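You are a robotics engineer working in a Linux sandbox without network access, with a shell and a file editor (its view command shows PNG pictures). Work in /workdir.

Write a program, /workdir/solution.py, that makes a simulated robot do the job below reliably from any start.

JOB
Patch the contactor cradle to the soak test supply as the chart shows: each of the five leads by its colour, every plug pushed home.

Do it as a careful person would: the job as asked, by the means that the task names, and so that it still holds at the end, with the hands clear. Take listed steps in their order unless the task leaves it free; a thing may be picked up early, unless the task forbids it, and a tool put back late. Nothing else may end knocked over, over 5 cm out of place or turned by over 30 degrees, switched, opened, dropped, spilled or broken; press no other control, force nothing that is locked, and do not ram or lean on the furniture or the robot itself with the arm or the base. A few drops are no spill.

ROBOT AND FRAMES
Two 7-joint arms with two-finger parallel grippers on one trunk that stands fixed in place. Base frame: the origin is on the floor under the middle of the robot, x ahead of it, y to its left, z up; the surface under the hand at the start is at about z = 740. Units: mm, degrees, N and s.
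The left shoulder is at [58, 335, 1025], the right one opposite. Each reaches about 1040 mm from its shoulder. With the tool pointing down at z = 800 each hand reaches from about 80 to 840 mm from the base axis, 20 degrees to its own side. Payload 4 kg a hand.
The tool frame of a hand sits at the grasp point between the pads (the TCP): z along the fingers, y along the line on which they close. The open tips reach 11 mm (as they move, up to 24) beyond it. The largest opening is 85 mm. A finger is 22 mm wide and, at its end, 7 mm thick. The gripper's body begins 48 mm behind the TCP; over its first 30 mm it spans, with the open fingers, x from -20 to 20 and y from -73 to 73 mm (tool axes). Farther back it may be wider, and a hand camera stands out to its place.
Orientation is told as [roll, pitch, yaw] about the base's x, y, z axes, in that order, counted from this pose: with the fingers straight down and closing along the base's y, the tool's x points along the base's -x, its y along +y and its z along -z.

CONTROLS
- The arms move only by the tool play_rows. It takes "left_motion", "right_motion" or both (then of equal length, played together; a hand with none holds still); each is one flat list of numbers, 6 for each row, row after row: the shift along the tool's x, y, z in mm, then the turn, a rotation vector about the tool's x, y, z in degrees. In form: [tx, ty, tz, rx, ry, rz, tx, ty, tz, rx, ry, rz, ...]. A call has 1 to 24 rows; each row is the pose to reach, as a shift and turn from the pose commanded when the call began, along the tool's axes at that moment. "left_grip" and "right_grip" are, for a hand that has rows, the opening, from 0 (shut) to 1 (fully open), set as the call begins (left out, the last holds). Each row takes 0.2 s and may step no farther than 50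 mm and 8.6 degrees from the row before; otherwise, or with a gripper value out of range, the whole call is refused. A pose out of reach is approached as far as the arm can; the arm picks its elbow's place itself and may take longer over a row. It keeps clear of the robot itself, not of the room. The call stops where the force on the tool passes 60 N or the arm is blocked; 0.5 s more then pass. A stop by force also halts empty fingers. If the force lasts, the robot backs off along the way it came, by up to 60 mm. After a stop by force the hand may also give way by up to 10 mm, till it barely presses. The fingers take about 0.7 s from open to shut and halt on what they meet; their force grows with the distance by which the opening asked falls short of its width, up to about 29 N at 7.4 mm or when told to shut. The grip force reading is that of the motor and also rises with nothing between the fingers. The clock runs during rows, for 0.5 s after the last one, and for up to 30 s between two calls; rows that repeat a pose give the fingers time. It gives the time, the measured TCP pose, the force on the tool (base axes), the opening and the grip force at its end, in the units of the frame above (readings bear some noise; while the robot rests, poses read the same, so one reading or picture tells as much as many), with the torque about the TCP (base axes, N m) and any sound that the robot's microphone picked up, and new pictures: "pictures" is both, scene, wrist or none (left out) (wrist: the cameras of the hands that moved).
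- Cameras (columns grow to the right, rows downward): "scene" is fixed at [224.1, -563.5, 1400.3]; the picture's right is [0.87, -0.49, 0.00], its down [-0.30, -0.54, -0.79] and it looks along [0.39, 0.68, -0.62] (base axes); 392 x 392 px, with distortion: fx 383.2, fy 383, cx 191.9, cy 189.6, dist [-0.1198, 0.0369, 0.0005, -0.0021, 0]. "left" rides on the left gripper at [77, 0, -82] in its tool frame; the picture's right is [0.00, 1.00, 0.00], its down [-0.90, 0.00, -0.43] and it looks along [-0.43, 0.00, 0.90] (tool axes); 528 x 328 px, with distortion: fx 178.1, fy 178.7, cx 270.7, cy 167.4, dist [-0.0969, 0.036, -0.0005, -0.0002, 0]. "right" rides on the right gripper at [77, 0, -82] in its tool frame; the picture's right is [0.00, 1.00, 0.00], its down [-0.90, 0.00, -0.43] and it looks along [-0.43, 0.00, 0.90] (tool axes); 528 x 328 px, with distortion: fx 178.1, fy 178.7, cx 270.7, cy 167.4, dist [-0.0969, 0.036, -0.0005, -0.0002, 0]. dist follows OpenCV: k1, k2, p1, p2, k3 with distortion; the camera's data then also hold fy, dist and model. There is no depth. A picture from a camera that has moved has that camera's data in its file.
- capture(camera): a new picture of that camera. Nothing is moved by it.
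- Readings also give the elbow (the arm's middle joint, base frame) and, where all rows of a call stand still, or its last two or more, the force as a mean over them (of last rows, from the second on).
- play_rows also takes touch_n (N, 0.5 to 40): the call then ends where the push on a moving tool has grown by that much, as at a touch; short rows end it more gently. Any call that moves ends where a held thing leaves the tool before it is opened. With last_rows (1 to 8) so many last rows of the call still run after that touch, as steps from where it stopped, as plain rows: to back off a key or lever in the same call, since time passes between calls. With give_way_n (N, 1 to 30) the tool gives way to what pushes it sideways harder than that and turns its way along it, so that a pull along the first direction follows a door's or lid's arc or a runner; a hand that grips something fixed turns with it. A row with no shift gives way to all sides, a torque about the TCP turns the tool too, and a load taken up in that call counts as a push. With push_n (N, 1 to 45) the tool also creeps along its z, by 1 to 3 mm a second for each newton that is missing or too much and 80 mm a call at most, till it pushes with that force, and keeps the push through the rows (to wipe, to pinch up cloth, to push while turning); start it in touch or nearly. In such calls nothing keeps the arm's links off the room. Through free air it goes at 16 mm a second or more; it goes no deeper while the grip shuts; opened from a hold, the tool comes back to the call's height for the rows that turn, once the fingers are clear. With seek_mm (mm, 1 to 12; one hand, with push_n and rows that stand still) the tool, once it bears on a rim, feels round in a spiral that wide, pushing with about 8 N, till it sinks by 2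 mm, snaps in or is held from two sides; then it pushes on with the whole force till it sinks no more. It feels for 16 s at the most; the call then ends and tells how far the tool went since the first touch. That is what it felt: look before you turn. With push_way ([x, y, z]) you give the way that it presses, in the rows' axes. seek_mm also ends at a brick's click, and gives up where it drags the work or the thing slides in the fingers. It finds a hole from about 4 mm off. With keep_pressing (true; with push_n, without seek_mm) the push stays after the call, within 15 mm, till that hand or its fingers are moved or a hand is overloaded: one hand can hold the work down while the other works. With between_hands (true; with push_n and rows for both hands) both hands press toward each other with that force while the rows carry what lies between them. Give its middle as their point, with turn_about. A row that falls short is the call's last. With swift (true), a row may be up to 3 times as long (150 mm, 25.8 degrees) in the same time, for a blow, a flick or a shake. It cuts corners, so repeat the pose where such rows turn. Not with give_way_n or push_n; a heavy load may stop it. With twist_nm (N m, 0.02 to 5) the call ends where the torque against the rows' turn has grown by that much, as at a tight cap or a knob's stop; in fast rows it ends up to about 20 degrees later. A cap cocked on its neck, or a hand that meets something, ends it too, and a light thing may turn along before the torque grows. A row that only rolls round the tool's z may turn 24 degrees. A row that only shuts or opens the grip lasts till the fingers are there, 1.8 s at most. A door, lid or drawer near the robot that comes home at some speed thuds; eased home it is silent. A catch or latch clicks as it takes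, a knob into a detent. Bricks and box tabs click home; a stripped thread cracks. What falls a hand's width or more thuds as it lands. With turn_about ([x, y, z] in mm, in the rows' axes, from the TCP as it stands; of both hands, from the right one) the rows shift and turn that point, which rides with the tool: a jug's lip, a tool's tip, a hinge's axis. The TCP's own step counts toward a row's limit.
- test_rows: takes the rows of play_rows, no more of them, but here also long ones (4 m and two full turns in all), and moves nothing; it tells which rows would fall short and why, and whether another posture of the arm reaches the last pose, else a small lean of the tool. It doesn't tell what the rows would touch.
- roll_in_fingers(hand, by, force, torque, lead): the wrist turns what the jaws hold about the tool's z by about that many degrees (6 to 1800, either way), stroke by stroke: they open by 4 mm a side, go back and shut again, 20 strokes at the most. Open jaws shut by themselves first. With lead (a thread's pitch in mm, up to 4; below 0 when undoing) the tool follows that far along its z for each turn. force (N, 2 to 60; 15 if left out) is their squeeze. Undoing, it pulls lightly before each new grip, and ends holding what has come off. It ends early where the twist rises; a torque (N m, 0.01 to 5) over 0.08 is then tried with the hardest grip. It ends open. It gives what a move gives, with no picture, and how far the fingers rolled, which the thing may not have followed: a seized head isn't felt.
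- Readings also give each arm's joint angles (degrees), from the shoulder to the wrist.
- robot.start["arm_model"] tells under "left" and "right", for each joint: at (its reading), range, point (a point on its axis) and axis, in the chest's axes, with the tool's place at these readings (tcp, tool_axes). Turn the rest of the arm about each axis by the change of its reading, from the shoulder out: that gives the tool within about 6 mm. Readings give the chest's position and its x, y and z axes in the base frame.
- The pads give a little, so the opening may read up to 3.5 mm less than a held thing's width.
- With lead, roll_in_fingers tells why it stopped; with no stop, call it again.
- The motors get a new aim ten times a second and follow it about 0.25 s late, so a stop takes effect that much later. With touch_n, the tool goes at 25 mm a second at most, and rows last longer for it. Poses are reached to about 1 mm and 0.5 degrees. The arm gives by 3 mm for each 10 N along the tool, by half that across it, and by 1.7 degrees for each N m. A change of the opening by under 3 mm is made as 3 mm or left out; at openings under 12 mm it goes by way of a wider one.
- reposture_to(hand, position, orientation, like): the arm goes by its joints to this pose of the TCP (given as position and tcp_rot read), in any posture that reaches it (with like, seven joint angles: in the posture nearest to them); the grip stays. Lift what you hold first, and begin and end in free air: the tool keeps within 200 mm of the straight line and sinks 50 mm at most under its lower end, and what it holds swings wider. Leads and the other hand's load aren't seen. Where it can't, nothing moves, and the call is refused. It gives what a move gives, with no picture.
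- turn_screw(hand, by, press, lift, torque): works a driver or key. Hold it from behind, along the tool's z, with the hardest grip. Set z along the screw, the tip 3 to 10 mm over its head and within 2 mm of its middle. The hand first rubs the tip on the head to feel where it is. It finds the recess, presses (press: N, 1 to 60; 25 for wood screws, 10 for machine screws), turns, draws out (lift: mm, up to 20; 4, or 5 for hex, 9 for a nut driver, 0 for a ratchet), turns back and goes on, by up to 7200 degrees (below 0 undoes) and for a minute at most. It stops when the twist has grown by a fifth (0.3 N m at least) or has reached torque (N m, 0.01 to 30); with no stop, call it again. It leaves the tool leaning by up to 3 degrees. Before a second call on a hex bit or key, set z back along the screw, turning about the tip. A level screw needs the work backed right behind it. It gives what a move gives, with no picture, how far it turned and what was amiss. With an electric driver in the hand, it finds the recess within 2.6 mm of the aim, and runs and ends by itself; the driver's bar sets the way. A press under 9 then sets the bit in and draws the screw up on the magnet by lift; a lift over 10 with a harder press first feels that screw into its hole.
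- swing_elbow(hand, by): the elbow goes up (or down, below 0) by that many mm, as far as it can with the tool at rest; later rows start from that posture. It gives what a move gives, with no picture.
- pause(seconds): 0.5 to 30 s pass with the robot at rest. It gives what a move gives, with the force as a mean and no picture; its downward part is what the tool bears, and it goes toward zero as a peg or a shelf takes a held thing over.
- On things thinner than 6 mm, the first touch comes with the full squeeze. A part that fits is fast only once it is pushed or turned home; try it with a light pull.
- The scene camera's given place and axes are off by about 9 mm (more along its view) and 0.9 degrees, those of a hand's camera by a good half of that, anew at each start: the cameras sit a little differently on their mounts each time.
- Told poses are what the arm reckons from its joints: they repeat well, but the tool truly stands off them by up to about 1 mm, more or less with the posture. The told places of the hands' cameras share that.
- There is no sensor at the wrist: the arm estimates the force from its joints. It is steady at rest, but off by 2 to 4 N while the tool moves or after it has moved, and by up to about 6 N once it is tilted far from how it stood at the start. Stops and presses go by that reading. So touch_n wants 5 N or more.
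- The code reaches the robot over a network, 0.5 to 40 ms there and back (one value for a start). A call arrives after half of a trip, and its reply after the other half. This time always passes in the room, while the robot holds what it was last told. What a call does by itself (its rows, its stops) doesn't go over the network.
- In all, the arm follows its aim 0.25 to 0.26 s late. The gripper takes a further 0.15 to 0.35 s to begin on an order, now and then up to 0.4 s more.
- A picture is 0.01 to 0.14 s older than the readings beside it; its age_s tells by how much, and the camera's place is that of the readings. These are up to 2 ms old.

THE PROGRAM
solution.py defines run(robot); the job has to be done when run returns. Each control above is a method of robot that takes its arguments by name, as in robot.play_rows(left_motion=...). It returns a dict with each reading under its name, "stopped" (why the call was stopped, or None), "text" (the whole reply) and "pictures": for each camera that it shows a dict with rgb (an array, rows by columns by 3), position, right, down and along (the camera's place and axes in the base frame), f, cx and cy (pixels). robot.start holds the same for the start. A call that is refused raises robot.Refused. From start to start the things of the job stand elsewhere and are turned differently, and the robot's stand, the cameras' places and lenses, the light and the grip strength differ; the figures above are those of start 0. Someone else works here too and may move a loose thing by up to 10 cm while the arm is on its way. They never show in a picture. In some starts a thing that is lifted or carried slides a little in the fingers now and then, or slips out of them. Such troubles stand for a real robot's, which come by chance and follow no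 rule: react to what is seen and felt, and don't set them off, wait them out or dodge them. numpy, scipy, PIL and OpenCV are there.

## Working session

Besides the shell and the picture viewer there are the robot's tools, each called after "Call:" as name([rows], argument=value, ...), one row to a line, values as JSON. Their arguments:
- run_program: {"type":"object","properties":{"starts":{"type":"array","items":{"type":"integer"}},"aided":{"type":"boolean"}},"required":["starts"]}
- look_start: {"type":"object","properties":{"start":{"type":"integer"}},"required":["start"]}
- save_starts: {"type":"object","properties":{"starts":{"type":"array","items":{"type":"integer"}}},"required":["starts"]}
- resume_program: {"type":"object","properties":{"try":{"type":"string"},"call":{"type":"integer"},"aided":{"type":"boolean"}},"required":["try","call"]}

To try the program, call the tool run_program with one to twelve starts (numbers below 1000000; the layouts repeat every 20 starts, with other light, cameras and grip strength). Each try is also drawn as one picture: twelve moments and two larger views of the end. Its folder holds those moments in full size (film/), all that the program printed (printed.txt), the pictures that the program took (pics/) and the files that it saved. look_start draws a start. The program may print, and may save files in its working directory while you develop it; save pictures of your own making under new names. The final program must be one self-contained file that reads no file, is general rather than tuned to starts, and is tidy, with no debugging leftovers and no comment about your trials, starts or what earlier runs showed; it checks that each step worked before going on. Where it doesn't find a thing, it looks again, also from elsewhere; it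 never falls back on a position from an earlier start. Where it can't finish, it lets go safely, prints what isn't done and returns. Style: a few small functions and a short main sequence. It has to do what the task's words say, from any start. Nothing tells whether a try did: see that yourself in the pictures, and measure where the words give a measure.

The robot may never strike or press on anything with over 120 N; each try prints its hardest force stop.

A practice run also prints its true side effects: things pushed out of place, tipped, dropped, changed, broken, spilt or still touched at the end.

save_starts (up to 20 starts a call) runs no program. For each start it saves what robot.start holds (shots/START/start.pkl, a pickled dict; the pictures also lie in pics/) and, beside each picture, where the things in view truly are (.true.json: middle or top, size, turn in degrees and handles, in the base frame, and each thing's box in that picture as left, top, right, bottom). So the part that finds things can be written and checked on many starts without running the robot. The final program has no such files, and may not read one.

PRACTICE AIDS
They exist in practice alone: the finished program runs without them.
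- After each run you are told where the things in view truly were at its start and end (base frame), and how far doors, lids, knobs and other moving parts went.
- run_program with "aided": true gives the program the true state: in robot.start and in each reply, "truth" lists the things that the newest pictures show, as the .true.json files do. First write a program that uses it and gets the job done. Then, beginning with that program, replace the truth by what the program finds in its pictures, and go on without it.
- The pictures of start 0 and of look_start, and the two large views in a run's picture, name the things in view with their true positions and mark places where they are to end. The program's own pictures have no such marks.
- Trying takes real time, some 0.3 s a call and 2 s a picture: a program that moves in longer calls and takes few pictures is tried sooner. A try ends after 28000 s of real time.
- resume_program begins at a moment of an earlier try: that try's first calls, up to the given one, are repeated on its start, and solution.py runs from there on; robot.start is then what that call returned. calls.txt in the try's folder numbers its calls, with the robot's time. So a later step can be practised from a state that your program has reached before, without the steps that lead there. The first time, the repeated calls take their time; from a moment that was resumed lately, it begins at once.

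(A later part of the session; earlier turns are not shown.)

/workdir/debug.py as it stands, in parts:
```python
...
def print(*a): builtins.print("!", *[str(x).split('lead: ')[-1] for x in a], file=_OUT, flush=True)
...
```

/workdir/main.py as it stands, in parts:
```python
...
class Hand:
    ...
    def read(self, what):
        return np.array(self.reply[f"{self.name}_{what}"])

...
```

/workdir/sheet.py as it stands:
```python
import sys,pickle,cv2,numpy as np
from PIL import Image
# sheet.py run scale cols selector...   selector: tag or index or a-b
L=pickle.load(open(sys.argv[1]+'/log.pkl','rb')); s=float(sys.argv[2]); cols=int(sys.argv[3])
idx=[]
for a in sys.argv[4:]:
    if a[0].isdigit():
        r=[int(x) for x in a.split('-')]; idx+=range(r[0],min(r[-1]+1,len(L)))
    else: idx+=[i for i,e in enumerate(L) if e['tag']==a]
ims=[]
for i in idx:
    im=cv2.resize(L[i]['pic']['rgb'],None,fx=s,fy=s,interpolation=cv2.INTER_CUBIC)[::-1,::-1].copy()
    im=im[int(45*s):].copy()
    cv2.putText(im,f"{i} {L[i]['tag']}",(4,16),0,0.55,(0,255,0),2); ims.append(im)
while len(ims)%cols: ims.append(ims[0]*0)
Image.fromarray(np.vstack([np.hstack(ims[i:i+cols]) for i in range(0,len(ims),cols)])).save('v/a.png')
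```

```bash
cd /workdir && grep -E "^[A-Z!]" runs/019_start40/log.txt | cut -c1-90 | tr '\n' '|' | cut -c1-900; echo; grep -E "^  [0-9]+ . [0-9]+s (go_down|tug)" runs/019_start40/log.txt | head -9 | cut -c1-170
```

```text
E grey l p2 c10 [-34 194 0 54 0] [-1 0 -0 0]|G 1000/1000[0 0]|T tug i0 [-40 30]|E grey l p7 c29 [-59 209 0 78 0] [-1 1 -0 0]|G 9/9[3 0]|I [-0 -1 1 0]|P 16.9s[0.1 -0.2]|C 5 -3.6 [-1 -1 0 0]|C L1 -0.5 [-1 -1 0 0]|C L2 -1.8 [-1 -1 0 0]|C L3 -1.4 [-1 -1 0 0]|C 24V -1.3 [-1 -1 0 0]|C 0V -1.5 [-1 -1 0 0]|C A1 -1.3 [-1 -1 0 0]|C 1 0.1 [-1 -1 0 0]|C 3 -1.9 [-1 -1 0 0]|C 5 -2.4 [-1 -1 0 0]|C A2 -1.3 [1 -0 -0 0]|END 648.3 cpu 9|

  11 l 547s go_down [574.4 256.  840.    0.   15.   98.9] e [ 0.3  0.1  0.7  0.  -0.2 -0.1] F [ 2.3  0.7 -2.2] w 43.9 
  12 l 548s go_down [574.4 256.  800.2   0.   15.   98.9] e [-0.1 -0.6  0.1  0.1 -0.2 -0.2] F [ 0.7 -0.4 -1. ] w 43.9 
  13 l 550s go_down [574.4 256.  765.2   0.   15.   98.9] e [ 0.2  0.2  0.1  0.  -0.2 -0.1] F [ 0.4 -2.5 -1.5] w 43.9 
  14 l 552s tug [574.4 256.  765.2   0.   14.9  98.8] e [ 0.2  0.4  0.6  0.  -0.1 -0.1] F [ 0.3 -2.7 -0.4] w 4.1 
  15 l 553s tug [574.4 256.  771.2   0.   14.9  98.8] e [ 0.3 -0.4 -0.3  0.  -0.1 -0.1] F [ 0.7 -1.7 -2.4] w 4.1 
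  16 l 556s tug [534.  285.5 771.2   0.   15.   98.9] e [ 0.5  0.2 -0.1  0.  -0.2 -0.2] F [ 0.9 -2.5 -0.9] w 4.1 
  17 l 556s tug [534.1 285.5 767.2   0.   14.9  98.8] e [ 0.3  0.1 -0.1 -0.1  0.4 -0.1] F [ 0.4 -2.3 -0.6] w 4.1 
  18 l 558s tug [534.2 285.5 767.1  -0.   15.   98.8] e [ 0.2  0.1 -0.  -0.1  0.3 -0.1] F [ 0.4 -2.2 -0.7] w 43.9 
  30 l 575s go_down [535.3 241.2 840.    0.  -12.   78. ] e [ 0.1 -0.9 -0.5  0.1 -0.2  0.2] F [ 1.7 -1.5 -0.6] w 22.1 
```

```bash
cd /workdir && cp main.py main_v6.py && cat main.py debug.py > solution.py
```

```text
(no output)
```

Call:
run_program(starts=[80,100,120,73,93,76,96,44,64,69,46,54], aided=true)

```text
start 80: the program ran to its end; ended at 813 s after 604 calls; force stops 0; side effects: none; picture: runs/020_start80/film.png
truly, at the start (base frame, mm): brown lead middle [340.0, -3.0, 743.0]; brown plug middle [451.0, 64.0, 746.0], turned -69.0 degrees; brown plug middle [468.0, 19.0, 746.0], turned -69.0 degrees; black lead middle [325.0, -160.0, 744.0]; black plug middle [451.0, -127.0, 747.0], turned -86.0 degrees; black plug middle [455.0, -174.0, 746.0], turned -86.0 degrees; grey lead middle [481.0, 217.0, 744.0]; grey plug middle [570.0, 313.0, 746.0], turned -54.0 degrees; grey plug middle [599.0, 274.0, 746.0], turned -54.0 degrees; red lead middle [414.0, 162.0, 743.0]; red plug middle [540.0, 195.0, 747.0], turned -85.0 degrees; red plug middle [544.0, 148.0, 746.0], turned -85.0 degrees; blue lead middle [395.0, -96.0, 743.0]; blue plug middle [524.0, -45.0, 746.0], turned -77.0 degrees; blue plug middle [517.0, -95.0, 746.0], turned -76.0 degrees; grease pen middle [610.0, -270.0, 795.0], turned -90.0 degrees
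truly, at the end (base frame, mm): brown lead middle [481.0, 67.0, 762.0]; brown plug middle [582.0, 212.0, 778.0], turned -90.0 degrees; brown plug middle [582.0, -34.0, 778.0], turned -90.0 degrees; black lead middle [477.0, 32.0, 764.0]; black plug middle [582.0, 176.0, 778.0], turned -90.0 degrees; black plug middle [582.0, -70.0, 778.0], turned -90.0 degrees; grey lead middle [486.0, 18.0, 772.0]; grey plug middle [582.0, 140.0, 778.0], turned -89.0 degrees; grey plug middle [582.0, -106.0, 778.0], turned -90.0 degrees; red lead middle [467.0, 25.0, 757.0]; red plug middle [582.0, 104.0, 778.0], turned -90.0 degrees; red plug middle [582.0, 2.0, 778.0], turned -90.0 degrees; blue lead middle [466.0, -46.0, 760.0]; blue plug middle [582.0, 68.0, 778.0], turned -90.0 degrees; blue plug middle [582.0, -142.0, 778.0], turned -90.0 degrees; black thumb nut middle [440.0, 539.0, 855.0], turned -90.0 degrees

start 100: the program ran to its end; ended at 619 s after 491 calls; force stops 0; side effects: none; picture: runs/020_start100/film.png
truly, at the start (base frame, mm): brown lead middle [340.0, -3.0, 743.0]; brown plug middle [451.0, 64.0, 746.0], turned -69.0 degrees; brown plug middle [468.0, 19.0, 746.0], turned -69.0 degrees; black lead middle [325.0, -160.0, 744.0]; black plug middle [451.0, -127.0, 747.0], turned -86.0 degrees; black plug middle [455.0, -174.0, 746.0], turned -86.0 degrees; grey lead middle [482.0, 217.0, 744.0]; grey plug middle [571.0, 312.0, 746.0], turned -54.0 degrees; grey plug middle [599.0, 273.0, 746.0], turned -54.0 degrees; red lead middle [414.0, 161.0, 743.0]; red plug middle [540.0, 195.0, 747.0], turned -85.0 degrees; red plug middle [544.0, 147.0, 746.0], turned -85.0 degrees; blue lead middle [395.0, -96.0, 743.0];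 blue plug middle [524.0, -45.0, 746.0], turned -77.0 degrees; blue plug middle [517.0, -96.0, 746.0], turned -76.0 degrees; burnt coil middle [495.0, 430.0, 757.0], turned -84.0 degrees
truly, at the end (base frame, mm): brown lead middle [477.0, 69.0, 761.0]; brown plug middle [582.0, -34.0, 778.0], turned -90.0 degrees; black lead middle [474.0, 39.0, 760.0]; black plug middle [582.0, 176.0, 778.0], turned -90.0 degrees; black plug middle [582.0, -70.0, 778.0], turned -90.0 degrees; grey lead middle [479.0, 35.0, 763.0]; grey plug middle [582.0, -106.0, 778.0], turned -90.0 degrees; grey plug middle [582.0, 140.0, 778.0], turned -90.0 degrees; red lead middle [458.0, 50.0, 755.0]; red plug middle [582.0, 104.0, 778.0], turned -90.0 degrees; red plug middle [582.0, 2.0, 778.0], turned -90.0 degrees; blue lead middle [465.0, -40.0, 759.0]; blue plug middle [582.0, 68.0, 778.0], turned -90.0 degrees; blue plug middle [582.0, -142.0, 778.0], turned -90.0 degrees; black thumb nut middle [440.0, 539.0, 855.0], turned -90.0 degrees; arc cover middle [440.0, 590.0, 841.0], turned -90.0 degrees

start 120: the program ran to its end; ended at 660 s after 509 calls; force stops 0; side effects: none; picture: runs/020_start120/film.png
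truly, at the start (base frame, mm): brown lead middle [340.0, -3.0, 743.0]; brown plug middle [451.0, 64.0, 746.0], turned -69.0 degrees; brown plug middle [468.0, 19.0, 746.0], turned -69.0 degrees; black lead middle [325.0, -160.0, 744.0]; black plug middle [451.0, -127.0, 747.0], turned -86.0 degrees; black plug middle [455.0, -174.0, 746.0], turned -86.0 degrees; grey lead middle [482.0, 217.0, 744.0]; grey plug middle [571.0, 312.0, 746.0], turned -54.0 degrees; grey plug middle [599.0, 273.0, 746.0], turned -54.0 degrees; red lead middle [414.0, 161.0, 743.0]; red plug middle [540.0, 195.0, 747.0], turned -85.0 degrees; red plug middle [544.0, 147.0, 746.0], turned -85.0 degrees; blue lead middle [395.0, -96.0, 743.0]; blue plug middle [524.0, -45.0, 746.0], turned -77.0 degrees; blue plug middle [517.0, -96.0, 746.0], turned -76.0 degrees; grease pen middle [610.0, -270.0, 795.0], turned -90.0 degrees
truly, at the end (base frame, mm): brown lead middle [482.0, 64.0, 763.0]; brown plug middle [582.0, 212.0, 778.0], turned -89.0 degrees; brown plug middle [582.0, -34.0, 778.0], turned -90.0 degrees; black lead middle [477.0, 31.0, 764.0]; black plug middle [582.0, 176.0, 778.0], turned -89.0 degrees; black plug middle [582.0, -70.0, 778.0], turned -90.0 degrees; grey lead middle [488.0, 19.0, 772.0]; grey plug middle [582.0, 140.0, 778.0], turned -90.0 degrees; grey plug middle [582.0, -106.0, 778.0], turned -90.0 degrees; red lead middle [466.0, 27.0, 758.0]; red plug middle [582.0, 104.0, 778.0], turned -90.0 degrees; red plug middle [582.0, 2.0, 778.0], turned -90.0 degrees; blue lead middle [466.0, -45.0, 759.0]; blue plug middle [582.0, 68.0, 778.0], turned -90.0 degrees; blue plug middle [582.0, -142.0, 778.0], turned -90.0 degrees; black thumb nut middle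 [440.0, 539.0, 855.0], turned -90.0 degrees

start 73: the program ran to its end; ended at 830 s after 659 calls; force stops 0; side effects: none; picture: runs/020_start73/film.png
truly, at the start (base frame, mm): brown lead middle [473.0, 60.0, 744.0]; brown plug middle [590.0, 9.0, 746.0], turned -127.0 degrees; brown plug middle [566.0, -34.0, 746.0], turned -124.0 degrees; black lead middle [407.0, -272.0, 743.0]; black plug middle [512.0, -202.0, 746.0], turned -59.0 degrees; black plug middle [537.0, -243.0, 746.0], turned -59.0 degrees; grey lead middle [425.0, 184.0, 743.0]; grey plug middle [553.0, 210.0, 746.0], turned -89.0 degrees; grey plug middle [554.0, 162.0, 746.0], turned -90.0 degrees; red lead middle [437.0, 125.0, 745.0]; red plug middle [551.0, 139.0, 747.0], turned -110.0 degrees; red plug middle [573.0, 69.0, 747.0], turned -99.0 degrees; blue lead middle [453.0, -97.0, 743.0]; blue plug middle [583.0, -90.0, 746.0], turned -98.0 degrees; blue plug middle [576.0, -137.0, 746.0], turned -98.0 degrees; grease pen middle [660.0, -320.0, 795.0], turned -90.0 degrees
truly, at the end (base frame, mm): brown lead middle [522.0, 44.0, 757.0]; brown plug middle [632.0, 162.0, 778.0], turned -90.0 degrees; brown plug middle [632.0, -84.0, 778.0], turned -90.0 degrees; black lead middle [520.0, 7.0, 762.0]; black plug middle [632.0, 126.0, 778.0], turned -90.0 degrees; black plug middle [632.0, -120.0, 778.0], turned -90.0 degrees; grey lead middle [534.0, -32.0, 774.0]; grey plug middle [632.0, -156.0, 778.0], turned -90.0 degrees; grey plug middle [632.0, 90.0, 778.0], turned -90.0 degrees; red lead middle [508.0, 1.0, 756.0]; red plug middle [632.0, 54.0, 778.0], turned -90.0 degrees; red plug middle [632.0, -48.0, 778.0], turned -90.0 degrees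; blue lead middle [515.0, -86.0, 758.0]; blue plug middle [632.0, 18.0, 778.0], turned -90.0 degrees; blue plug middle [632.0, -192.0, 778.0], turned -90.0 degrees; cleaning caddy middle [475.0, -420.0, 759.0], turned -90.0 degrees

start 93: the program ran to its end; ended at 756 s after 587 calls; force stops 0; side effects: none; picture: runs/020_start93/film.png
truly, at the start (base frame, mm): brown lead middle [473.0, 60.0, 744.0]; brown plug middle [590.0, 9.0, 746.0], turned -127.0 degrees; brown plug middle [566.0, -34.0, 746.0], turned -124.0 degrees; black lead middle [407.0, -272.0, 743.0]; black plug middle [512.0, -202.0, 746.0], turned -59.0 degrees; black plug middle [537.0, -243.0, 746.0], turned -59.0 degrees; grey lead middle [425.0, 184.0, 743.0]; grey plug middle [553.0, 210.0, 746.0], turned -89.0 degrees; grey plug middle [554.0, 162.0, 746.0], turned -90.0 degrees; red lead middle [437.0, 125.0, 745.0]; red plug middle [551.0, 139.0, 747.0], turned -110.0 degrees; red plug middle [573.0, 69.0, 747.0], turned -99.0 degrees; blue lead middle [453.0, -97.0, 743.0]; blue plug middle [583.0, -90.0, 746.0], turned -98.0 degrees; blue plug middle [576.0, -137.0, 746.0], turned -98.0 degrees; scrap tray middle [425.0, 360.0, 753.0], turned -90.0 degrees
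truly, at the end (base frame, mm): brown lead middle [525.0, 36.0, 756.0]; brown plug middle [632.0, 162.0, 778.0], turned -90.0 degrees; brown plug middle [632.0, -84.0, 778.0], turned -90.0 degrees; black lead middle [521.0, 7.0, 761.0]; black plug middle [632.0, 126.0, 778.0], turned -90.0 degrees; black plug middle [632.0, -120.0, 778.0], turned -90.0 degrees; grey lead middle [535.0, -31.0, 774.0]; grey plug middle [632.0, -156.0, 778.0], turned -90.0 degrees; grey plug middle [632.0, 90.0, 778.0], turned -90.0 degrees; red lead middle [520.0, -8.0, 756.0]; red plug middle [632.0, -48.0, 778.0], turned -90.0 degrees; red plug middle [632.0, 54.0, 778.0], turned -90.0 degrees; blue lead middle [515.0, -86.0, 759.0]; blue plug middle [632.0, 18.0, 778.0], turned -90.0 degrees; blue plug middle [632.0, -192.0, 778.0], turned -90.0 degrees; black thumb nut middle [490.0, 489.0, 855.0], turned -90.0 degrees

start 76: the program ran to its end; ended at 706 s after 555 calls; force stops 0; side effects: none; picture: runs/020_start76/film.png
truly, at the start (base frame, mm): brown lead middle [412.0, 80.0, 743.0]; brown plug middle [538.0, 112.0, 746.0], turned -86.0 degrees; brown plug middle [541.0, 64.0, 746.0], turned -86.0 degrees; black lead middle [379.0, -157.0, 743.0]; black plug middle [490.0, -102.0, 747.0], turned -80.0 degrees; black plug middle [511.0, -137.0, 746.0], turned -73.0 degrees; grey lead middle [406.0, 262.0, 744.0]; grey plug middle [521.0, 304.0, 746.0], turned -81.0 degrees; grey plug middle [541.0, 266.0, 746.0], turned -87.0 degrees; red lead middle [405.0, 229.0, 745.0]; red plug middle [545.0, 206.0, 746.0], turned -104.0 degrees; red plug middle [504.0, 165.0, 746.0], turned -105.0 degrees; blue lead middle [419.0, -77.0, 744.0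]; blue plug middle [522.0, 6.0, 746.0], turned -62.0 degrees; blue plug middle [541.0, -37.0, 746.0], turned -60.0 degrees; grease pen middle [610.0, -220.0, 795.0], turned -90.0 degrees
truly, at the end (base frame, mm): brown lead middle [470.0, 145.0, 768.0]; brown plug middle [582.0, 262.0, 778.0], turned -90.0 degrees; brown plug middle [582.0, 16.0, 778.0], turned -90.0 degrees; black lead middle [479.0, 80.0, 764.0]; black plug middle [582.0, 226.0, 778.0], turned -90.0 degrees; black plug middle [582.0, -20.0, 778.0], turned -90.0 degrees; grey lead middle [486.0, 64.0, 773.0]; grey plug middle [582.0, 190.0, 778.0], turned -89.0 degrees; grey plug middle [582.0, -56.0, 778.0], turned -90.0 degrees; red lead middle [464.0, 99.0, 762.0]; red plug middle [582.0, 154.0, 778.0], turned -90.0 degrees; red plug middle [582.0, 52.0, 778.0], turned -90.0 degrees; blue lead middle [466.0, 9.0, 761.0]; blue plug middle [582.0, 118.0, 778.0], turned -90.0 degrees; blue plug middle [582.0, -92.0, 778.0], turned -90.0 degrees; black thumb nut middle [440.0, 589.0, 855.0], turned -90.0 degrees

start 96: the program ran to its end; ended at 727 s after 588 calls; force stops 0; side effects: none; picture: runs/020_start96/film.png
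truly, at the start (base frame, mm): brown lead middle [412.0, 80.0, 743.0]; brown plug middle [538.0, 112.0, 746.0], turned -86.0 degrees; brown plug middle [541.0, 64.0, 746.0], turned -86.0 degrees; black lead middle [379.0, -157.0, 743.0]; black plug middle [490.0, -102.0, 747.0], turned -80.0 degrees; black plug middle [511.0, -137.0, 746.0], turned -73.0 degrees; grey lead middle [406.0, 262.0, 744.0]; grey plug middle [521.0, 304.0, 746.0], turned -81.0 degrees; grey plug middle [541.0, 266.0, 746.0], turned -87.0 degrees; red lead middle [405.0, 229.0, 745.0]; red plug middle [545.0, 206.0, 746.0], turned -104.0 degrees; red plug middle [504.0, 165.0, 746.0], turned -105.0 degrees; blue lead middle [419.0, -77.0, 744.0]; blue plug middle [522.0, 6.0, 746.0], turned -62.0 degrees; blue plug middle [541.0, -37.0, 746.0], turned -60.0 degrees; grease pen middle [610.0, -220.0, 795.0], turned -90.0 degrees
truly, at the end (base frame, mm): brown lead middle [475.0, 139.0, 759.0]; brown plug middle [582.0, 16.0, 778.0], turned -90.0 degrees; black lead middle [473.0, 92.0, 762.0]; black plug middle [582.0, 226.0, 778.0], turned -90.0 degrees; black plug middle [582.0, -20.0, 778.0], turned -90.0 degrees; grey lead middle [472.0, 73.0, 767.0]; grey plug middle [582.0, -56.0, 778.0], turned -90.0 degrees; grey plug middle [582.0, 190.0, 778.0], turned -90.0 degrees; red lead middle [461.0, 107.0, 756.0]; red plug middle [582.0, 154.0, 778.0], turned -90.0 degrees; red plug middle [582.0, 52.0, 778.0], turned -90.0 degrees; blue lead middle [466.0, 10.0, 759.0]; blue plug middle [582.0, 118.0, 778.0], turned -90.0 degrees; blue plug middle [582.0, -92.0, 778.0], turned -90.0 degrees; black thumb nut middle [440.0, 589.0, 855.0], turned -90.0 degrees; arc cover middle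 [440.0, 640.0, 841.0], turned -90.0 degrees

start 44: the program ran to its end; ended at 717 s after 552 calls; force stops 0; side effects: none; picture: runs/020_start44/film.png
truly, at the start (base frame, mm): brown lead middle [300.0, -40.0, 744.0]; brown plug middle [408.0, 56.0, 746.0], turned -58.0 degrees; brown plug middle [403.0, 2.0, 746.0], turned -45.0 degrees; black lead middle [340.0, -180.0, 743.0]; black plug middle [461.0, -132.0, 746.0], turned -79.0 degrees; black plug middle [470.0, -179.0, 746.0], turned -79.0 degrees; grey lead middle [341.0, 307.0, 743.0]; grey plug middle [472.0, 307.0, 746.0], turned -108.0 degrees; grey plug middle [458.0, 262.0, 746.0], turned -108.0 degrees; red lead middle [358.0, 198.0, 743.0]; red plug middle [487.0, 180.0, 746.0], turned -109.0 degrees; red plug middle [471.0, 134.0, 746.0], turned -109.0 degrees; blue lead middle [365.0, -85.0, 744.0]; blue plug middle [492.0, -68.0, 746.0], turned -91.0 degrees; blue plug middle [494.0, -95.0, 746.0], turned -86.0 degrees; grease pen middle [560.0, -270.0, 795.0], turned -90.0 degrees
truly, at the end (base frame, mm): brown lead middle [426.0, 76.0, 767.0]; brown plug middle [532.0, 212.0, 778.0], turned -90.0 degrees; brown plug middle [532.0, -34.0, 778.0], turned -90.0 degrees; black lead middle [421.0, 53.0, 761.0]; black plug middle [532.0, 176.0, 778.0], turned -90.0 degrees; black plug middle [532.0, -70.0, 778.0], turned -90.0 degrees; grey lead middle [435.0, 20.0, 773.0]; grey plug middle [532.0, -106.0, 778.0], turned -90.0 degrees; grey plug middle [532.0, 140.0, 778.0], turned -90.0 degrees; red lead middle [408.0, 62.0, 754.0]; red plug middle [532.0, 104.0, 778.0], turned -90.0 degrees; red plug middle [532.0, 2.0, 778.0], turned -90.0 degrees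; blue lead middle [443.0, -6.0, 781.0]; blue plug middle [532.0, 68.0, 778.0], turned 90.0 degrees; blue plug middle [532.0, -142.0, 778.0], turned -75.0 degrees; black thumb nut middle [390.0, 539.0, 855.0], turned -90.0 degrees

start 64: the program ran to its end; ended at 717 s after 553 calls; force stops 0; side effects: none; picture: runs/020_start64/film.png
truly, at the start (base frame, mm): brown lead middle [300.0, -40.0, 744.0]; brown plug middle [408.0, 56.0, 746.0], turned -58.0 degrees; brown plug middle [403.0, 2.0, 746.0], turned -45.0 degrees; black lead middle [340.0, -180.0, 743.0]; black plug middle [461.0, -132.0, 746.0], turned -79.0 degrees; black plug middle [470.0, -179.0, 746.0], turned -79.0 degrees; grey lead middle [341.0, 307.0, 743.0]; grey plug middle [472.0, 307.0, 746.0], turned -108.0 degrees; grey plug middle [458.0, 262.0, 746.0], turned -108.0 degrees; red lead middle [358.0, 198.0, 743.0]; red plug middle [487.0, 180.0, 746.0], turned -109.0 degrees; red plug middle [471.0, 134.0, 746.0], turned -109.0 degrees; blue lead middle [365.0, -85.0, 744.0]; blue plug middle [492.0, -68.0, 746.0], turned -91.0 degrees; blue plug middle [494.0, -95.0, 746.0], turned -86.0 degrees; burnt coil middle [445.0, 430.0, 757.0], turned -84.0 degrees
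truly, at the end (base frame, mm): brown lead middle [421.0, 83.0, 761.0]; brown plug middle [532.0, 212.0, 778.0], turned -90.0 degrees; brown plug middle [532.0, -34.0, 778.0], turned -90.0 degrees; black lead middle [421.0, 53.0, 760.0]; black plug middle [532.0, 176.0, 778.0], turned -90.0 degrees; black plug middle [532.0, -70.0, 778.0], turned -90.0 degrees; grey lead middle [436.0, 21.0, 771.0]; grey plug middle [532.0, -106.0, 778.0], turned -90.0 degrees; grey plug middle [532.0, 140.0, 778.0], turned -90.0 degrees; red lead middle [408.0, 61.0, 754.0]; red plug middle [532.0, 104.0, 778.0], turned -90.0 degrees; red plug middle [532.0, 2.0, 778.0], turned -90.0 degrees; blue lead middle [436.0, -9.0, 778.0]; blue plug middle [532.0, 68.0, 778.0], turned 90.0 degrees; blue plug middle [532.0, -142.0, 778.0], turned -84.0 degrees; black thumb nut middle [390.0, 539.0, 855.0], turned -90.0 degrees

start 69: the program ran to its end; ended at 594 s after 472 calls; force stops 0; side effects: none; picture: runs/020_start69/film.png
truly, at the start (base frame, mm): brown lead middle [415.0, -82.0, 743.0]; brown plug middle [542.0, -53.0, 746.0], turned -88.0 degrees; brown plug middle [543.0, -101.0, 746.0], turned -88.0 degrees; black lead middle [316.0, -170.0, 743.0]; black plug middle [446.0, -169.0, 746.0], turned -100.0 degrees; black plug middle [437.0, -216.0, 746.0], turned -100.0 degrees; grey lead middle [343.0, 135.0, 743.0]; grey plug middle [469.0, 167.0, 746.0], turned -86.0 degrees; grey plug middle [472.0, 119.0, 746.0], turned -86.0 degrees; red lead middle [370.0, 17.0, 743.0]; red plug middle [486.0, 77.0, 746.0], turned -73.0 degrees; red plug middle [500.0, 31.0, 746.0], turned -73.0 degrees; blue lead middle [420.0, -206.0, 747.0];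 blue plug middle [543.0, -171.0, 746.0], turned -85.0 degrees; blue plug middle [548.0, -219.0, 746.0], turned -85.0 degrees; grease pen middle [610.0, -370.0, 795.0], turned -90.0 degrees
truly, at the end (base frame, mm): brown lead middle [471.0, -10.0, 760.0]; brown plug middle [582.0, 112.0, 778.0], turned -90.0 degrees; brown plug middle [582.0, -134.0, 778.0], turned -90.0 degrees; black lead middle [470.0, -48.0, 763.0]; black plug middle [582.0, 76.0, 778.0], turned -90.0 degrees; black plug middle [582.0, -170.0, 778.0], turned -90.0 degrees; grey lead middle [478.0, -78.0, 773.0]; grey plug middle [582.0, -206.0, 778.0], turned -90.0 degrees; grey plug middle [582.0, 40.0, 778.0], turned -90.0 degrees; red lead middle [458.0, -53.0, 755.0]; red plug middle [582.0, 4.0, 778.0], turned -90.0 degrees; red plug middle [582.0, -98.0, 778.0], turned -90.0 degrees; blue lead middle [471.0, -111.0, 766.0]; blue plug middle [582.0, -32.0, 778.0], turned -90.0 degrees; blue plug middle [582.0, -242.0, 778.0], turned -90.0 degrees; black thumb nut middle [440.0, 439.0, 855.0], turned -90.0 degrees

start 46: the program ran to its end; ended at 752 s after 572 calls; force stops 0; side effects: none; picture: runs/020_start46/film.png
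truly, at the start (base frame, mm): brown lead middle [410.0, -66.0, 743.0]; brown plug middle [537.0, -36.0, 746.0], turned -88.0 degrees; brown plug middle [539.0, -84.0, 746.0], turned -88.0 degrees; black lead middle [426.0, -259.0, 744.0]; black plug middle [551.0, -231.0, 746.0], turned -87.0 degrees; black plug middle [557.0, -274.0, 746.0], turned -87.0 degrees; grey lead middle [479.0, 200.0, 743.0]; grey plug middle [609.0, 187.0, 746.0], turned -111.0 degrees; grey plug middle [592.0, 142.0, 746.0], turned -111.0 degrees; red lead middle [435.0, 97.0, 743.0]; red plug middle [565.0, 89.0, 746.0], turned -104.0 degrees; red plug middle [553.0, 42.0, 746.0], turned -104.0 degrees; blue lead middle [402.0, -192.0, 744.0]; blue plug middle [517.0, -128.0, 746.0], turned -69.0 degrees; blue plug middle [527.0, -171.0, 746.0], turned -71.0 degrees; black thumb nut middle [490.0, 439.0, 855.0], turned -90.0 degrees
truly, at the end (base frame, mm): brown lead middle [521.0, -10.0, 760.0]; brown plug middle [632.0, 112.0, 778.0], turned -90.0 degrees; brown plug middle [632.0, -134.0, 778.0], turned -90.0 degrees; black lead middle [532.0, -52.0, 776.0]; black plug middle [632.0, 76.0, 778.0], turned 91.0 degrees; black plug middle [632.0, -170.0, 778.0], turned -9.0 degrees; grey lead middle [530.0, -76.0, 775.0]; grey plug middle [632.0, -206.0, 778.0], turned -90.0 degrees; grey plug middle [632.0, 40.0, 778.0], turned -90.0 degrees; red lead middle [508.0, -52.0, 756.0]; red plug middle [632.0, 4.0, 778.0], turned -90.0 degrees; red plug middle [632.0, -98.0, 778.0], turned -90.0 degrees; blue lead middle [517.0, -142.0, 760.0]; blue plug middle [632.0, -32.0, 778.0], turned -90.0 degrees; blue plug middle [632.0, -242.0, 778.0], turned -90.0 degrees; cleaning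 caddy middle [475.0, -470.0, 759.0], turned -90.0 degrees

start 54: the program ran to its end; ended at 551 s after 449 calls; force stops 0; side effects: none; picture: runs/020_start54/film.png
truly, at the start (base frame, mm): brown lead middle [394.0, 111.0, 743.0]; brown plug middle [524.0, 120.0, 746.0], turned -96.0 degrees; brown plug middle [518.0, 73.0, 746.0], turned -96.0 degrees; black lead middle [381.0, -109.0, 743.0]; black plug middle [511.0, -107.0, 746.0], turned -100.0 degrees; black plug middle [503.0, -154.0, 746.0], turned -100.0 degrees; grey lead middle [340.0, 265.0, 744.0]; grey plug middle [462.0, 319.0, 746.0], turned -75.0 degrees; grey plug middle [466.0, 274.0, 746.0], turned -74.0 degrees; red lead middle [400.0, 202.0, 744.0]; red plug middle [528.0, 218.0, 746.0], turned -93.0 degrees; red plug middle [527.0, 174.0, 746.0], turned -91.0 degrees; blue lead middle [334.0, 13.0, 743.0]; blue plug middle [465.0, 12.0, 746.0], turned -101.0 degrees; blue plug middle [455.0, -35.0, 746.0], turned -101.0 degrees; black thumb nut middle [440.0, 589.0, 855.0], turned -90.0 degrees
truly, at the end (base frame, mm): brown lead middle [476.0, 123.0, 760.0]; brown plug middle [582.0, 262.0, 778.0], turned -90.0 degrees; brown plug middle [582.0, 16.0, 778.0], turned -90.0 degrees; black lead middle [473.0, 91.0, 759.0]; black plug middle [582.0, 226.0, 778.0], turned -90.0 degrees; black plug middle [582.0, -20.0, 778.0], turned -90.0 degrees; grey lead middle [475.0, 82.0, 764.0]; grey plug middle [582.0, -56.0, 778.0], turned -90.0 degrees; grey plug middle [582.0, 190.0, 778.0], turned -90.0 degrees; red lead middle [457.0, 101.0, 756.0]; red plug middle [582.0, 154.0, 778.0], turned -90.0 degrees; red plug middle [582.0, 52.0, 778.0],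 turned -90.0 degrees; blue lead middle [474.0, 30.0, 761.0]; blue plug middle [582.0, 118.0, 778.0], turned -90.0 degrees; blue plug middle [582.0, -92.0, 778.0], turned -90.0 degrees; black thumb nut middle [440.0, 589.0, 855.0], turned -90.0 degrees
```

```bash
cd /workdir && python show.py '020_start*' | cut -c1-250
```

```text
== 020_start100 END 619.0 cpu 32
  E red l p45 c167 [-57 166 0 17 0] [-1 1 0 0] | G 17/78 slide[0 -38] | S 173 tug touch [1 2 1] | T tug i15 [9 -19]
  E grey l p90 c367 [-11 216 -1 44 -10] [-3 3 1 0] | G 1000/1000[0 0] | T tug i5 [19 67]
  E grey l p95 c386 [-3 256 0 73 0] [0 1 0 0] | G 2/2[0 3] | S 391 plug_in touch [0 3 0] | I [-1 0 1 0] | P 17.2s[0.1 -0.3]
  E grey l p103 c420 [-61 234 0 57 0] [0 0 0 0] | G 0/0[0 0] | I [0 1 1 2] | P 17.3s[0.3 -0.6] | C 1 2.7 [0 1 0 0]
== 020_start120 END 660.5 cpu 36
  E grey l p85 c347 [-13 218 0 53 0] [1 1 0 0] | G 1000/1000[0 0] | T tug i4 [6 50]
  E grey l p90 c366 [-44 255 0 53 0] [-1 2 0 0] | G 22/22[-6 3] | T tug i13 [-18 -24]
  E grey l p103 c420 [-43 196 0 59 0] [0 1 0 0] | G 117/117[3 3] | T tug i1 [-26 15]
  E grey l p108 c439 [-61 206 0 73 0] [0 2 0 0] | G 9/9[3 3] | I [0 1 0 0] | P 17.3s[-0.4 -0.0] | C 5 -2.8 [0 0 0 0] | C 1 3.0 [0 0 0 0]
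== 020_start44 END 717.5 cpu 42
  E red l p45 c163 [-38 154 0 19 0] [-1 1 0 0] | G 47/47[-6 3] | T tug i12 [-6 -29]
  E blue r p58 c217 [-63 -145 0 -55 0] [-2 -2 0 0] | G 21/27 slide[-30 0] | T tug i13 [-27 13]
  E blue r p71 c271 [-21 -181 0 -46 0] [-3 -2 0 0] m394 | G 1000/1000[0 0] | T tug i16 [-27 42]
  E blue r p76 c290 [-14 -194 0 -48 0] [-2 -2 0 0] | G 1000/1000[0 0] | S 296 tug touch [-1 -2 0] | T tug i24 [1 50]
  E blue r p81 c309 [-14 -189 0 -48 0] [-2 -2 0 0] | G 1000/1000[0 0] | T tug i26 [-69 -5] | H 323 park heard: thud | ! NOTTHERE
== 020_start46 END 752.5 cpu 35
  E brown r p21 c59 [-110 -19 0 2 0] [1 0 0 0] | G 0/0[0 0] | I [0 0 4 13] | P 0.6 | P 0.4 | P 3.4 | P 0.2 | P 0.4 | P 3.4 x2 | P 0.5 | P 0.7 | S 122 put_back touch [0 1 0] | ! the hole was not found
  E black r p75 c348 [-74 -181 0 -21 0] [1 0 0 0] | G 7/35 slide[0 38] | S 353 go_down touch [-1 4 2] | ! INWAY
  E black r p82 c369 [-78 -194 0 -24 0] [1 0 0 0] | G 8/38 slide[-15 38] | T tug i0 [17 -24]
== 020_start54 END 551.1 cpu 28
== 020_start64 END 716.9 cpu 41
  E red l p45 c164 [-47 152 0 19 0] [-1 1 0 0] | G 16/16[-6 3] | T tug i12 [-19 -23]
  E blue r p58 c218 [-59 -148 0 -49 0] [-2 -1 0 0] | G 31/31[-6 0] | T tug i13 [-27 12]
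  E blue r p71 c272 [-18 -183 0 -48 0] [-2 -2 0 0] m344 | G 1000/1000[0 0] | T tug i17 [-39 58]
  E blue r p76 c291 [-23 -175 5 -53 7] [-1 2 -6 0] | G 1000/1000[0 0] | T tug i22 [-69 -8] | ! NOTTHERE
  E blue l p86 c323 [-104 -34 7 18 -12] [2 1 -1 -24] m502 | G 30/30[-6 3] | T tug i16 [-33 -61]
== 020_start69 END 594.5 cpu 27
  E black l p69 c275 [-153 -104 0 -6 0] [0 0 0 0] | G 2/2[0 0] | S 282 insert touch [4 -7 -1] | ! the plug has slipped or its lead has caught
== 020_start73 END 829.5 cpu 50
  E red l p37 c130 [-51 162 0 15 5] [0 0 0 -2] m327 | G 22/31 slide[0 -26] | T tug i24 [-79 44]
  E red l p42 c149 [-50 162 0 18 0] [-2 0 1 -1] | G 26/27 slide[-15 -14] | S 155 tug touch [1 0 0] | T tug i29 [-5 -6]
  E red l p47 c168 [-80 193 0 47 0] [-1 0 0 -2] m301 | G 9/12 slide[-30 14] | S 173 go_down touch [-1 0 -2] | ! INWAY
  E red l p52 c185 [-80 192 0 47 0] [0 0 0 -1] | G 8/11 slide[-15 14] | S 188 go_down touch [0 0 0] | ! INWAY
  E red l p57 c200 [-80 192 0 47 0] [0 1 0 -1] | G 6/14 slide[-15 14] | S 205 go_down touch [-2 2 0] | ! INWAY
  E red l p62 c217 [-80 192 0 47 0] [0 0 1 -1] | G 8/12 slide[-15 14] | T tug i7 [-28 -9]
  E black r p107 c417 [-135 -165 0 -58 0] [-2 -2 0 -1] | G 2/2[3 0] | I [-3 1 1 2] | P 16.7s[-0.2 -0.8] | ! NOTTHERE x2
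  E grey l p131 c489 [-105 239 2 35 3] [6 2 -2 0] m489 | G 4/4[3 3] | S 492 go_down touch [0 2 0] | ! INWAY
  E grey l p140 c512 [-105 239 2 34 1] [6 2 -3 0] m595 | G 4/4[3 3] | S 515 go_down touch [-1 1 0] | ! INWAY
  E grey l p149 c535 [-105 239 2 34 1] [6 2 -3 0] m594 | G 4/4[3 3] | T tug i16 [-13 -48]
== 020_start76 END 706.2 cpu 41
  E black l p71 c274 [-82 -179 0 -28 0] [-1 0 0 0] | G 7/33 slide[0 38] | ! NOTCLOSED plug alone
  E black l p76 c292 [-90 -226 0 -22 0] [-4 -6 0 0] m573 | G 13/46 slide[-45 0] | T tug i13 [-29 4]
  E black r p89 c347 [-119 -153 0 -63 0] [-1 -1 0 0] | G 16/38 slide[0 26] | T tug i22 [-65 28]
  E black r p94 c366 [-175 -122 0 -68 0] [-1 -1 0 0] | G 28/40 slide[0 -26] | T tug i24 [-55 71]
  E grey l p107 c422 [-57 179 0 39 0] [-3 1 0 0] | G 31/31[-6 0] | S 428 tug touch [0 0 2] | T tug i9 [-67 25]
  E grey l p114 c445 [-130 236 2 54 -1] [-1 1 -3 0] m337 | G 12/26 slide[-45 0] | I [-1 0 -2 1] | P 0.2 | P 16.3s[0.1 1.6]
  E grey l p122 c488 [-111 219 0 58 0] [-1 2 0 0] | G 0/0[0 0] | I [-1 0 0 0] | P 16.3s[-0.1 0.1] | C L2 -2.6 [-1 1 0 0]
== 020_start80 END 813.4 cpu 39
  E grey l p85 c343 [-13 217 0 53 0] [0 0 0 0] | G 1000/1000[0 0] | T tug i4 [6 49]
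  E grey l p98 c397 [-46 198 0 61 0] [-1 1 0 0] | G 90/90[3 3] | T tug i2 [-26 15]
  E grey l p103 c416 [-65 210 0 75 0] [-1 1 0 0] | G 1/1[0 0] | S 422 plug_in the held thing left the  [-1 0 1] | ! the plug slipped out
  E grey l p108 c439 [-61 206 0 67 0] [-1 1 0 0] | G 9/9[3 3] | T tug i3 [-28 12]
  E grey l p113 c458 [-87 217 0 72 0] [0 1 0 0] | G 0/0[0 0] | I [1 0 2 4] | P -1.7 x2 | P 3.5 | P -1.5 | P -1.7 | P 3.5 | P -1.5 | P -1.4 | P -1.0 | ! the hole was not found
== 020_start93 END 755.6 cpu 43
  E red l p37 c128 [-49 162 -1 18 5] [-1 0 1 -2] m355 | G 34/43 slide[0 -38] | S 134 tug touch [1 1 -2] | T tug i30 [-5 -4]
  E red l p42 c147 [-54 160 0 21 0] [-1 -1 0 -1] | G 12/37 slide[0 -38] | ! NOTCLOSED plug alone
  E red l p47 c165 [-47 162 -2 22 7] [-1 0 3 0] | G 47/49 slide[0 -38] | S 171 tug touch [3 2 -1] | T tug i30 [-6 -7]
  E red l p52 c184 [-93 161 2 14 6] [-1 0 -2 0] m762 | G 15/56 slide[-45 0] | T tug i13 [-68 -17]
  E red l p57 c203 [-56 162 0 27 0] [-1 0 0 -1] | G 7/36 slide[-15 -26] | S 208 go_down touch [1 -1 1] | ! INWAY
  E red r p62 c221 [-148 168 0 20 0] [-1 0 0 0] m334 | G 5/5[0 3] | T tug i13 [-19 -23]
  E red l p77 c280 [-112 147 0 71 0] [-1 0 0 -4] m470 | G 16/28 slide[-45 0] | T tug i22 [49 -76]
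== 020_start96 END 727.2 cpu 45
  E black l p71 c273 [-82 -178 0 -29 0] [-1 0 0 0] | G 7/31 slide[0 38] | ! NOTCLOSED plug alone
  E black l p76 c291 [-90 -225 0 -22 0] [-3 -5 0 0] m509 | G 15/39 slide[-30 0] | T tug i13 [-30 4]
  E black r p89 c347 [-114 -151 0 -62 0] [0 1 0 0] | G 17/41 slide[-15 14] | T tug i16 [10 49]
  E grey l p102 c403 [-60 177 0 39 0] [-2 1 0 0] | G 15/15[-6 0] | S 409 tug touch [-3 -1 1] | T tug i9 [4 18]
  E grey l p109 c426 [-55 192 0 37 0] [-1 0 0 0] | G 50/50[-6 3] | S 432 tug touch [-3 0 0] | T tug i8 [0 6]
  E grey l p116 c449 [-52 193 0 31 0] [-1 0 0 0] | G 57/57[-6 3] | S 455 tug touch [0 -1 0] | T tug i10 [0 16]
  E grey l p121 c468 [-48 204 0 33 0] [-1 0 0 0] | G 57/64 slide[0 26] | S 471 go_down touch [-2 3 5] | T tug i2 [14 27]
```

```bash
cd /workdir && for s in 100 96; do grep -E "^C L1" runs/020_start$s/log.txt | tail -1; done; grep -E "^  3(1[2-9]|2[0-3]) " runs/020_start44/log.txt | cut -c1-150; ls runs/020_start100/film | tr '\n' ' '
```

```text
C L1 -0.6 [-0 1 -0 0]
C L1 -0.5 [-1 0 -0 0]
  312 r 400s go_down [475.  -71.8 765.5   0.    0.  -56.3] e [ 0.4 -0.3 -0.3  0.  -0.2 -0.2] F [0.3 0.  1.9] w 15.2 
  313 r 401s tug [475.1 -71.9 765.4   0.   -0.1 -56.4] e [ 0.2  0.1 -0.   0.  -0.1 -0.1] F [-0.5  0.2  0.5] w 1.5 
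  314 r 402s tug [475.1 -71.9 771.4   0.   -0.1 -56.4] e [ 0.2  0.2  0.1  0.  -0.1 -0.1] F [ 0.   0.6 -0.5] w 1.5 
  315 r 405s tug [405.2 -76.3 771.5   0.    0.  -56.3] e [ 0.8 -0.8  0.7  0.1 -0.3 -0.1] F [ 3.1 -0.9  1.3] w 1.5 
  316 r 406s tug [405.4 -76.5 767.7   0.   -0.1 -56.4] e [ 0.6 -0.6  0.6  0.1 -0.2 -0.1] F [3.6 0.  3.3] w 1.5 
  317 r 407s tug [405.5 -76.6 767.8   0.   -0.1 -56.4] e [ 1.   0.   0.9  0.3  0.2 -0. ] F [ 3.9 -0.1  2.1] w 14.8 
  318 r 408s patch [405.5 -76.6 840.    0.   -0.1 -56.4] e [-1.1  0.4 -0.5  0.1  0.2  0.1] F [ 0.  -0.4 -0.6] w 14.8 
  319 r 411s loose_plugs [396.  -24.7 948.1   0.    0.    0.1] e [ 0.9 -0.5  0.1 -0.2  0.3  0.1] F [-0.1 -1.1 -1.5] w 21.5 
  321 r 412s loose_plugs [455.8 125.3 948.1   0.  -12.    0.1] e [  8.6 -27.3 -17.7  -3.7   0.7  -0.5] F [  5.6 -32.2 -16.7] w 21.5 
  323 r 416s park [ 380. -480. 1030.    0.    0.  -60.] e [  2.9  19.6 -21.3   2.5   2.9   1.4] F [-0.1  0.6  0.3] w 21.5  heard: thud
00_0s.png 01_28s.png 02_61s.png 03_86s.png 04_111s.png 05_146s.png 06_197s.png 07_246s.png 08_306s.png 09_381s.png 10_499s.png 11_619s.png 
```

View /workdir/runs/020_start100/film.png

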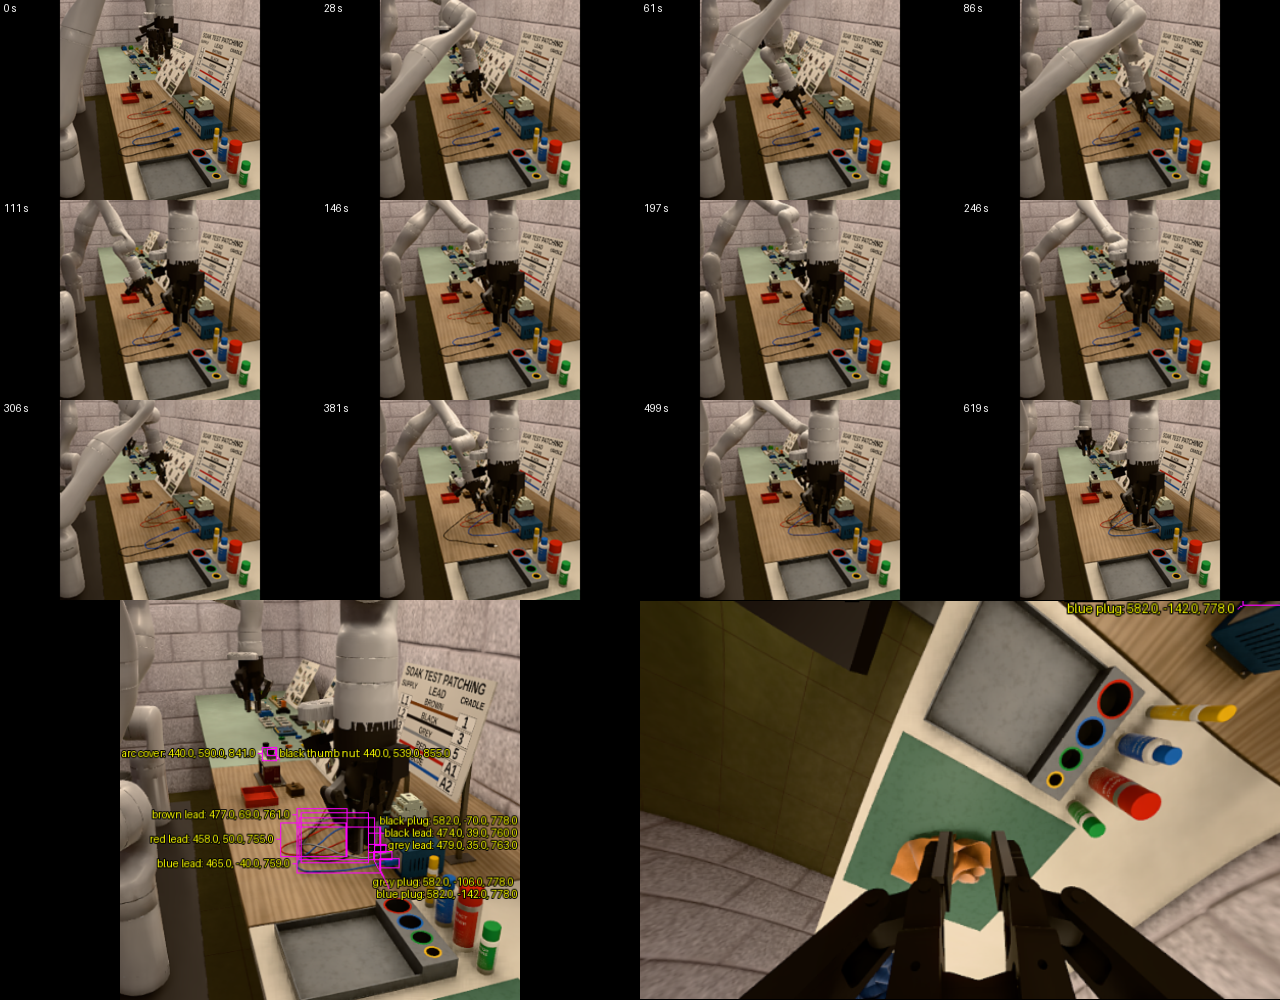

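```bash
cd /workdir && python sheet.py runs/020_start44 1.25 2 82 84 85 87; grep -cE "" runs/020_start44/log.txt; python - <<'E'
import re,glob,numpy as np
for run in sorted(glob.glob('/workdir/runs/0[12][0345]_start*')):
    try: lines=open(run+'/log.txt').read().split('\n')
    except: continue
    out=[]
    for l in lines:
        m=re.match(r'  (\d+) (.) \d+s (\w*) .* F \[(.*?)\] w',l)
        if m and m[3]!='push':
            f=np.linalg.norm([float(x) for x in m[4].split()])
            if f>11: out.append(f'{m[1]}:{m[3]}:{f:.0f}')
    if out: print(run[14:],' '.join(out)[:200])
E
```

```text
482
013_start0 596:patch:44
013_start16 345:patch:12 346:loose_plugs:34
014_start24 634:tug:11 833:tug:12
014_start31 316:plug_in:23 622:park:19
014_start36 507:patch:20 508:loose_plugs:29
015_start40 498:tug:12 499:tug:14
020_start44 321:loose_plugs:37
020_start69 283:put_back:13
```

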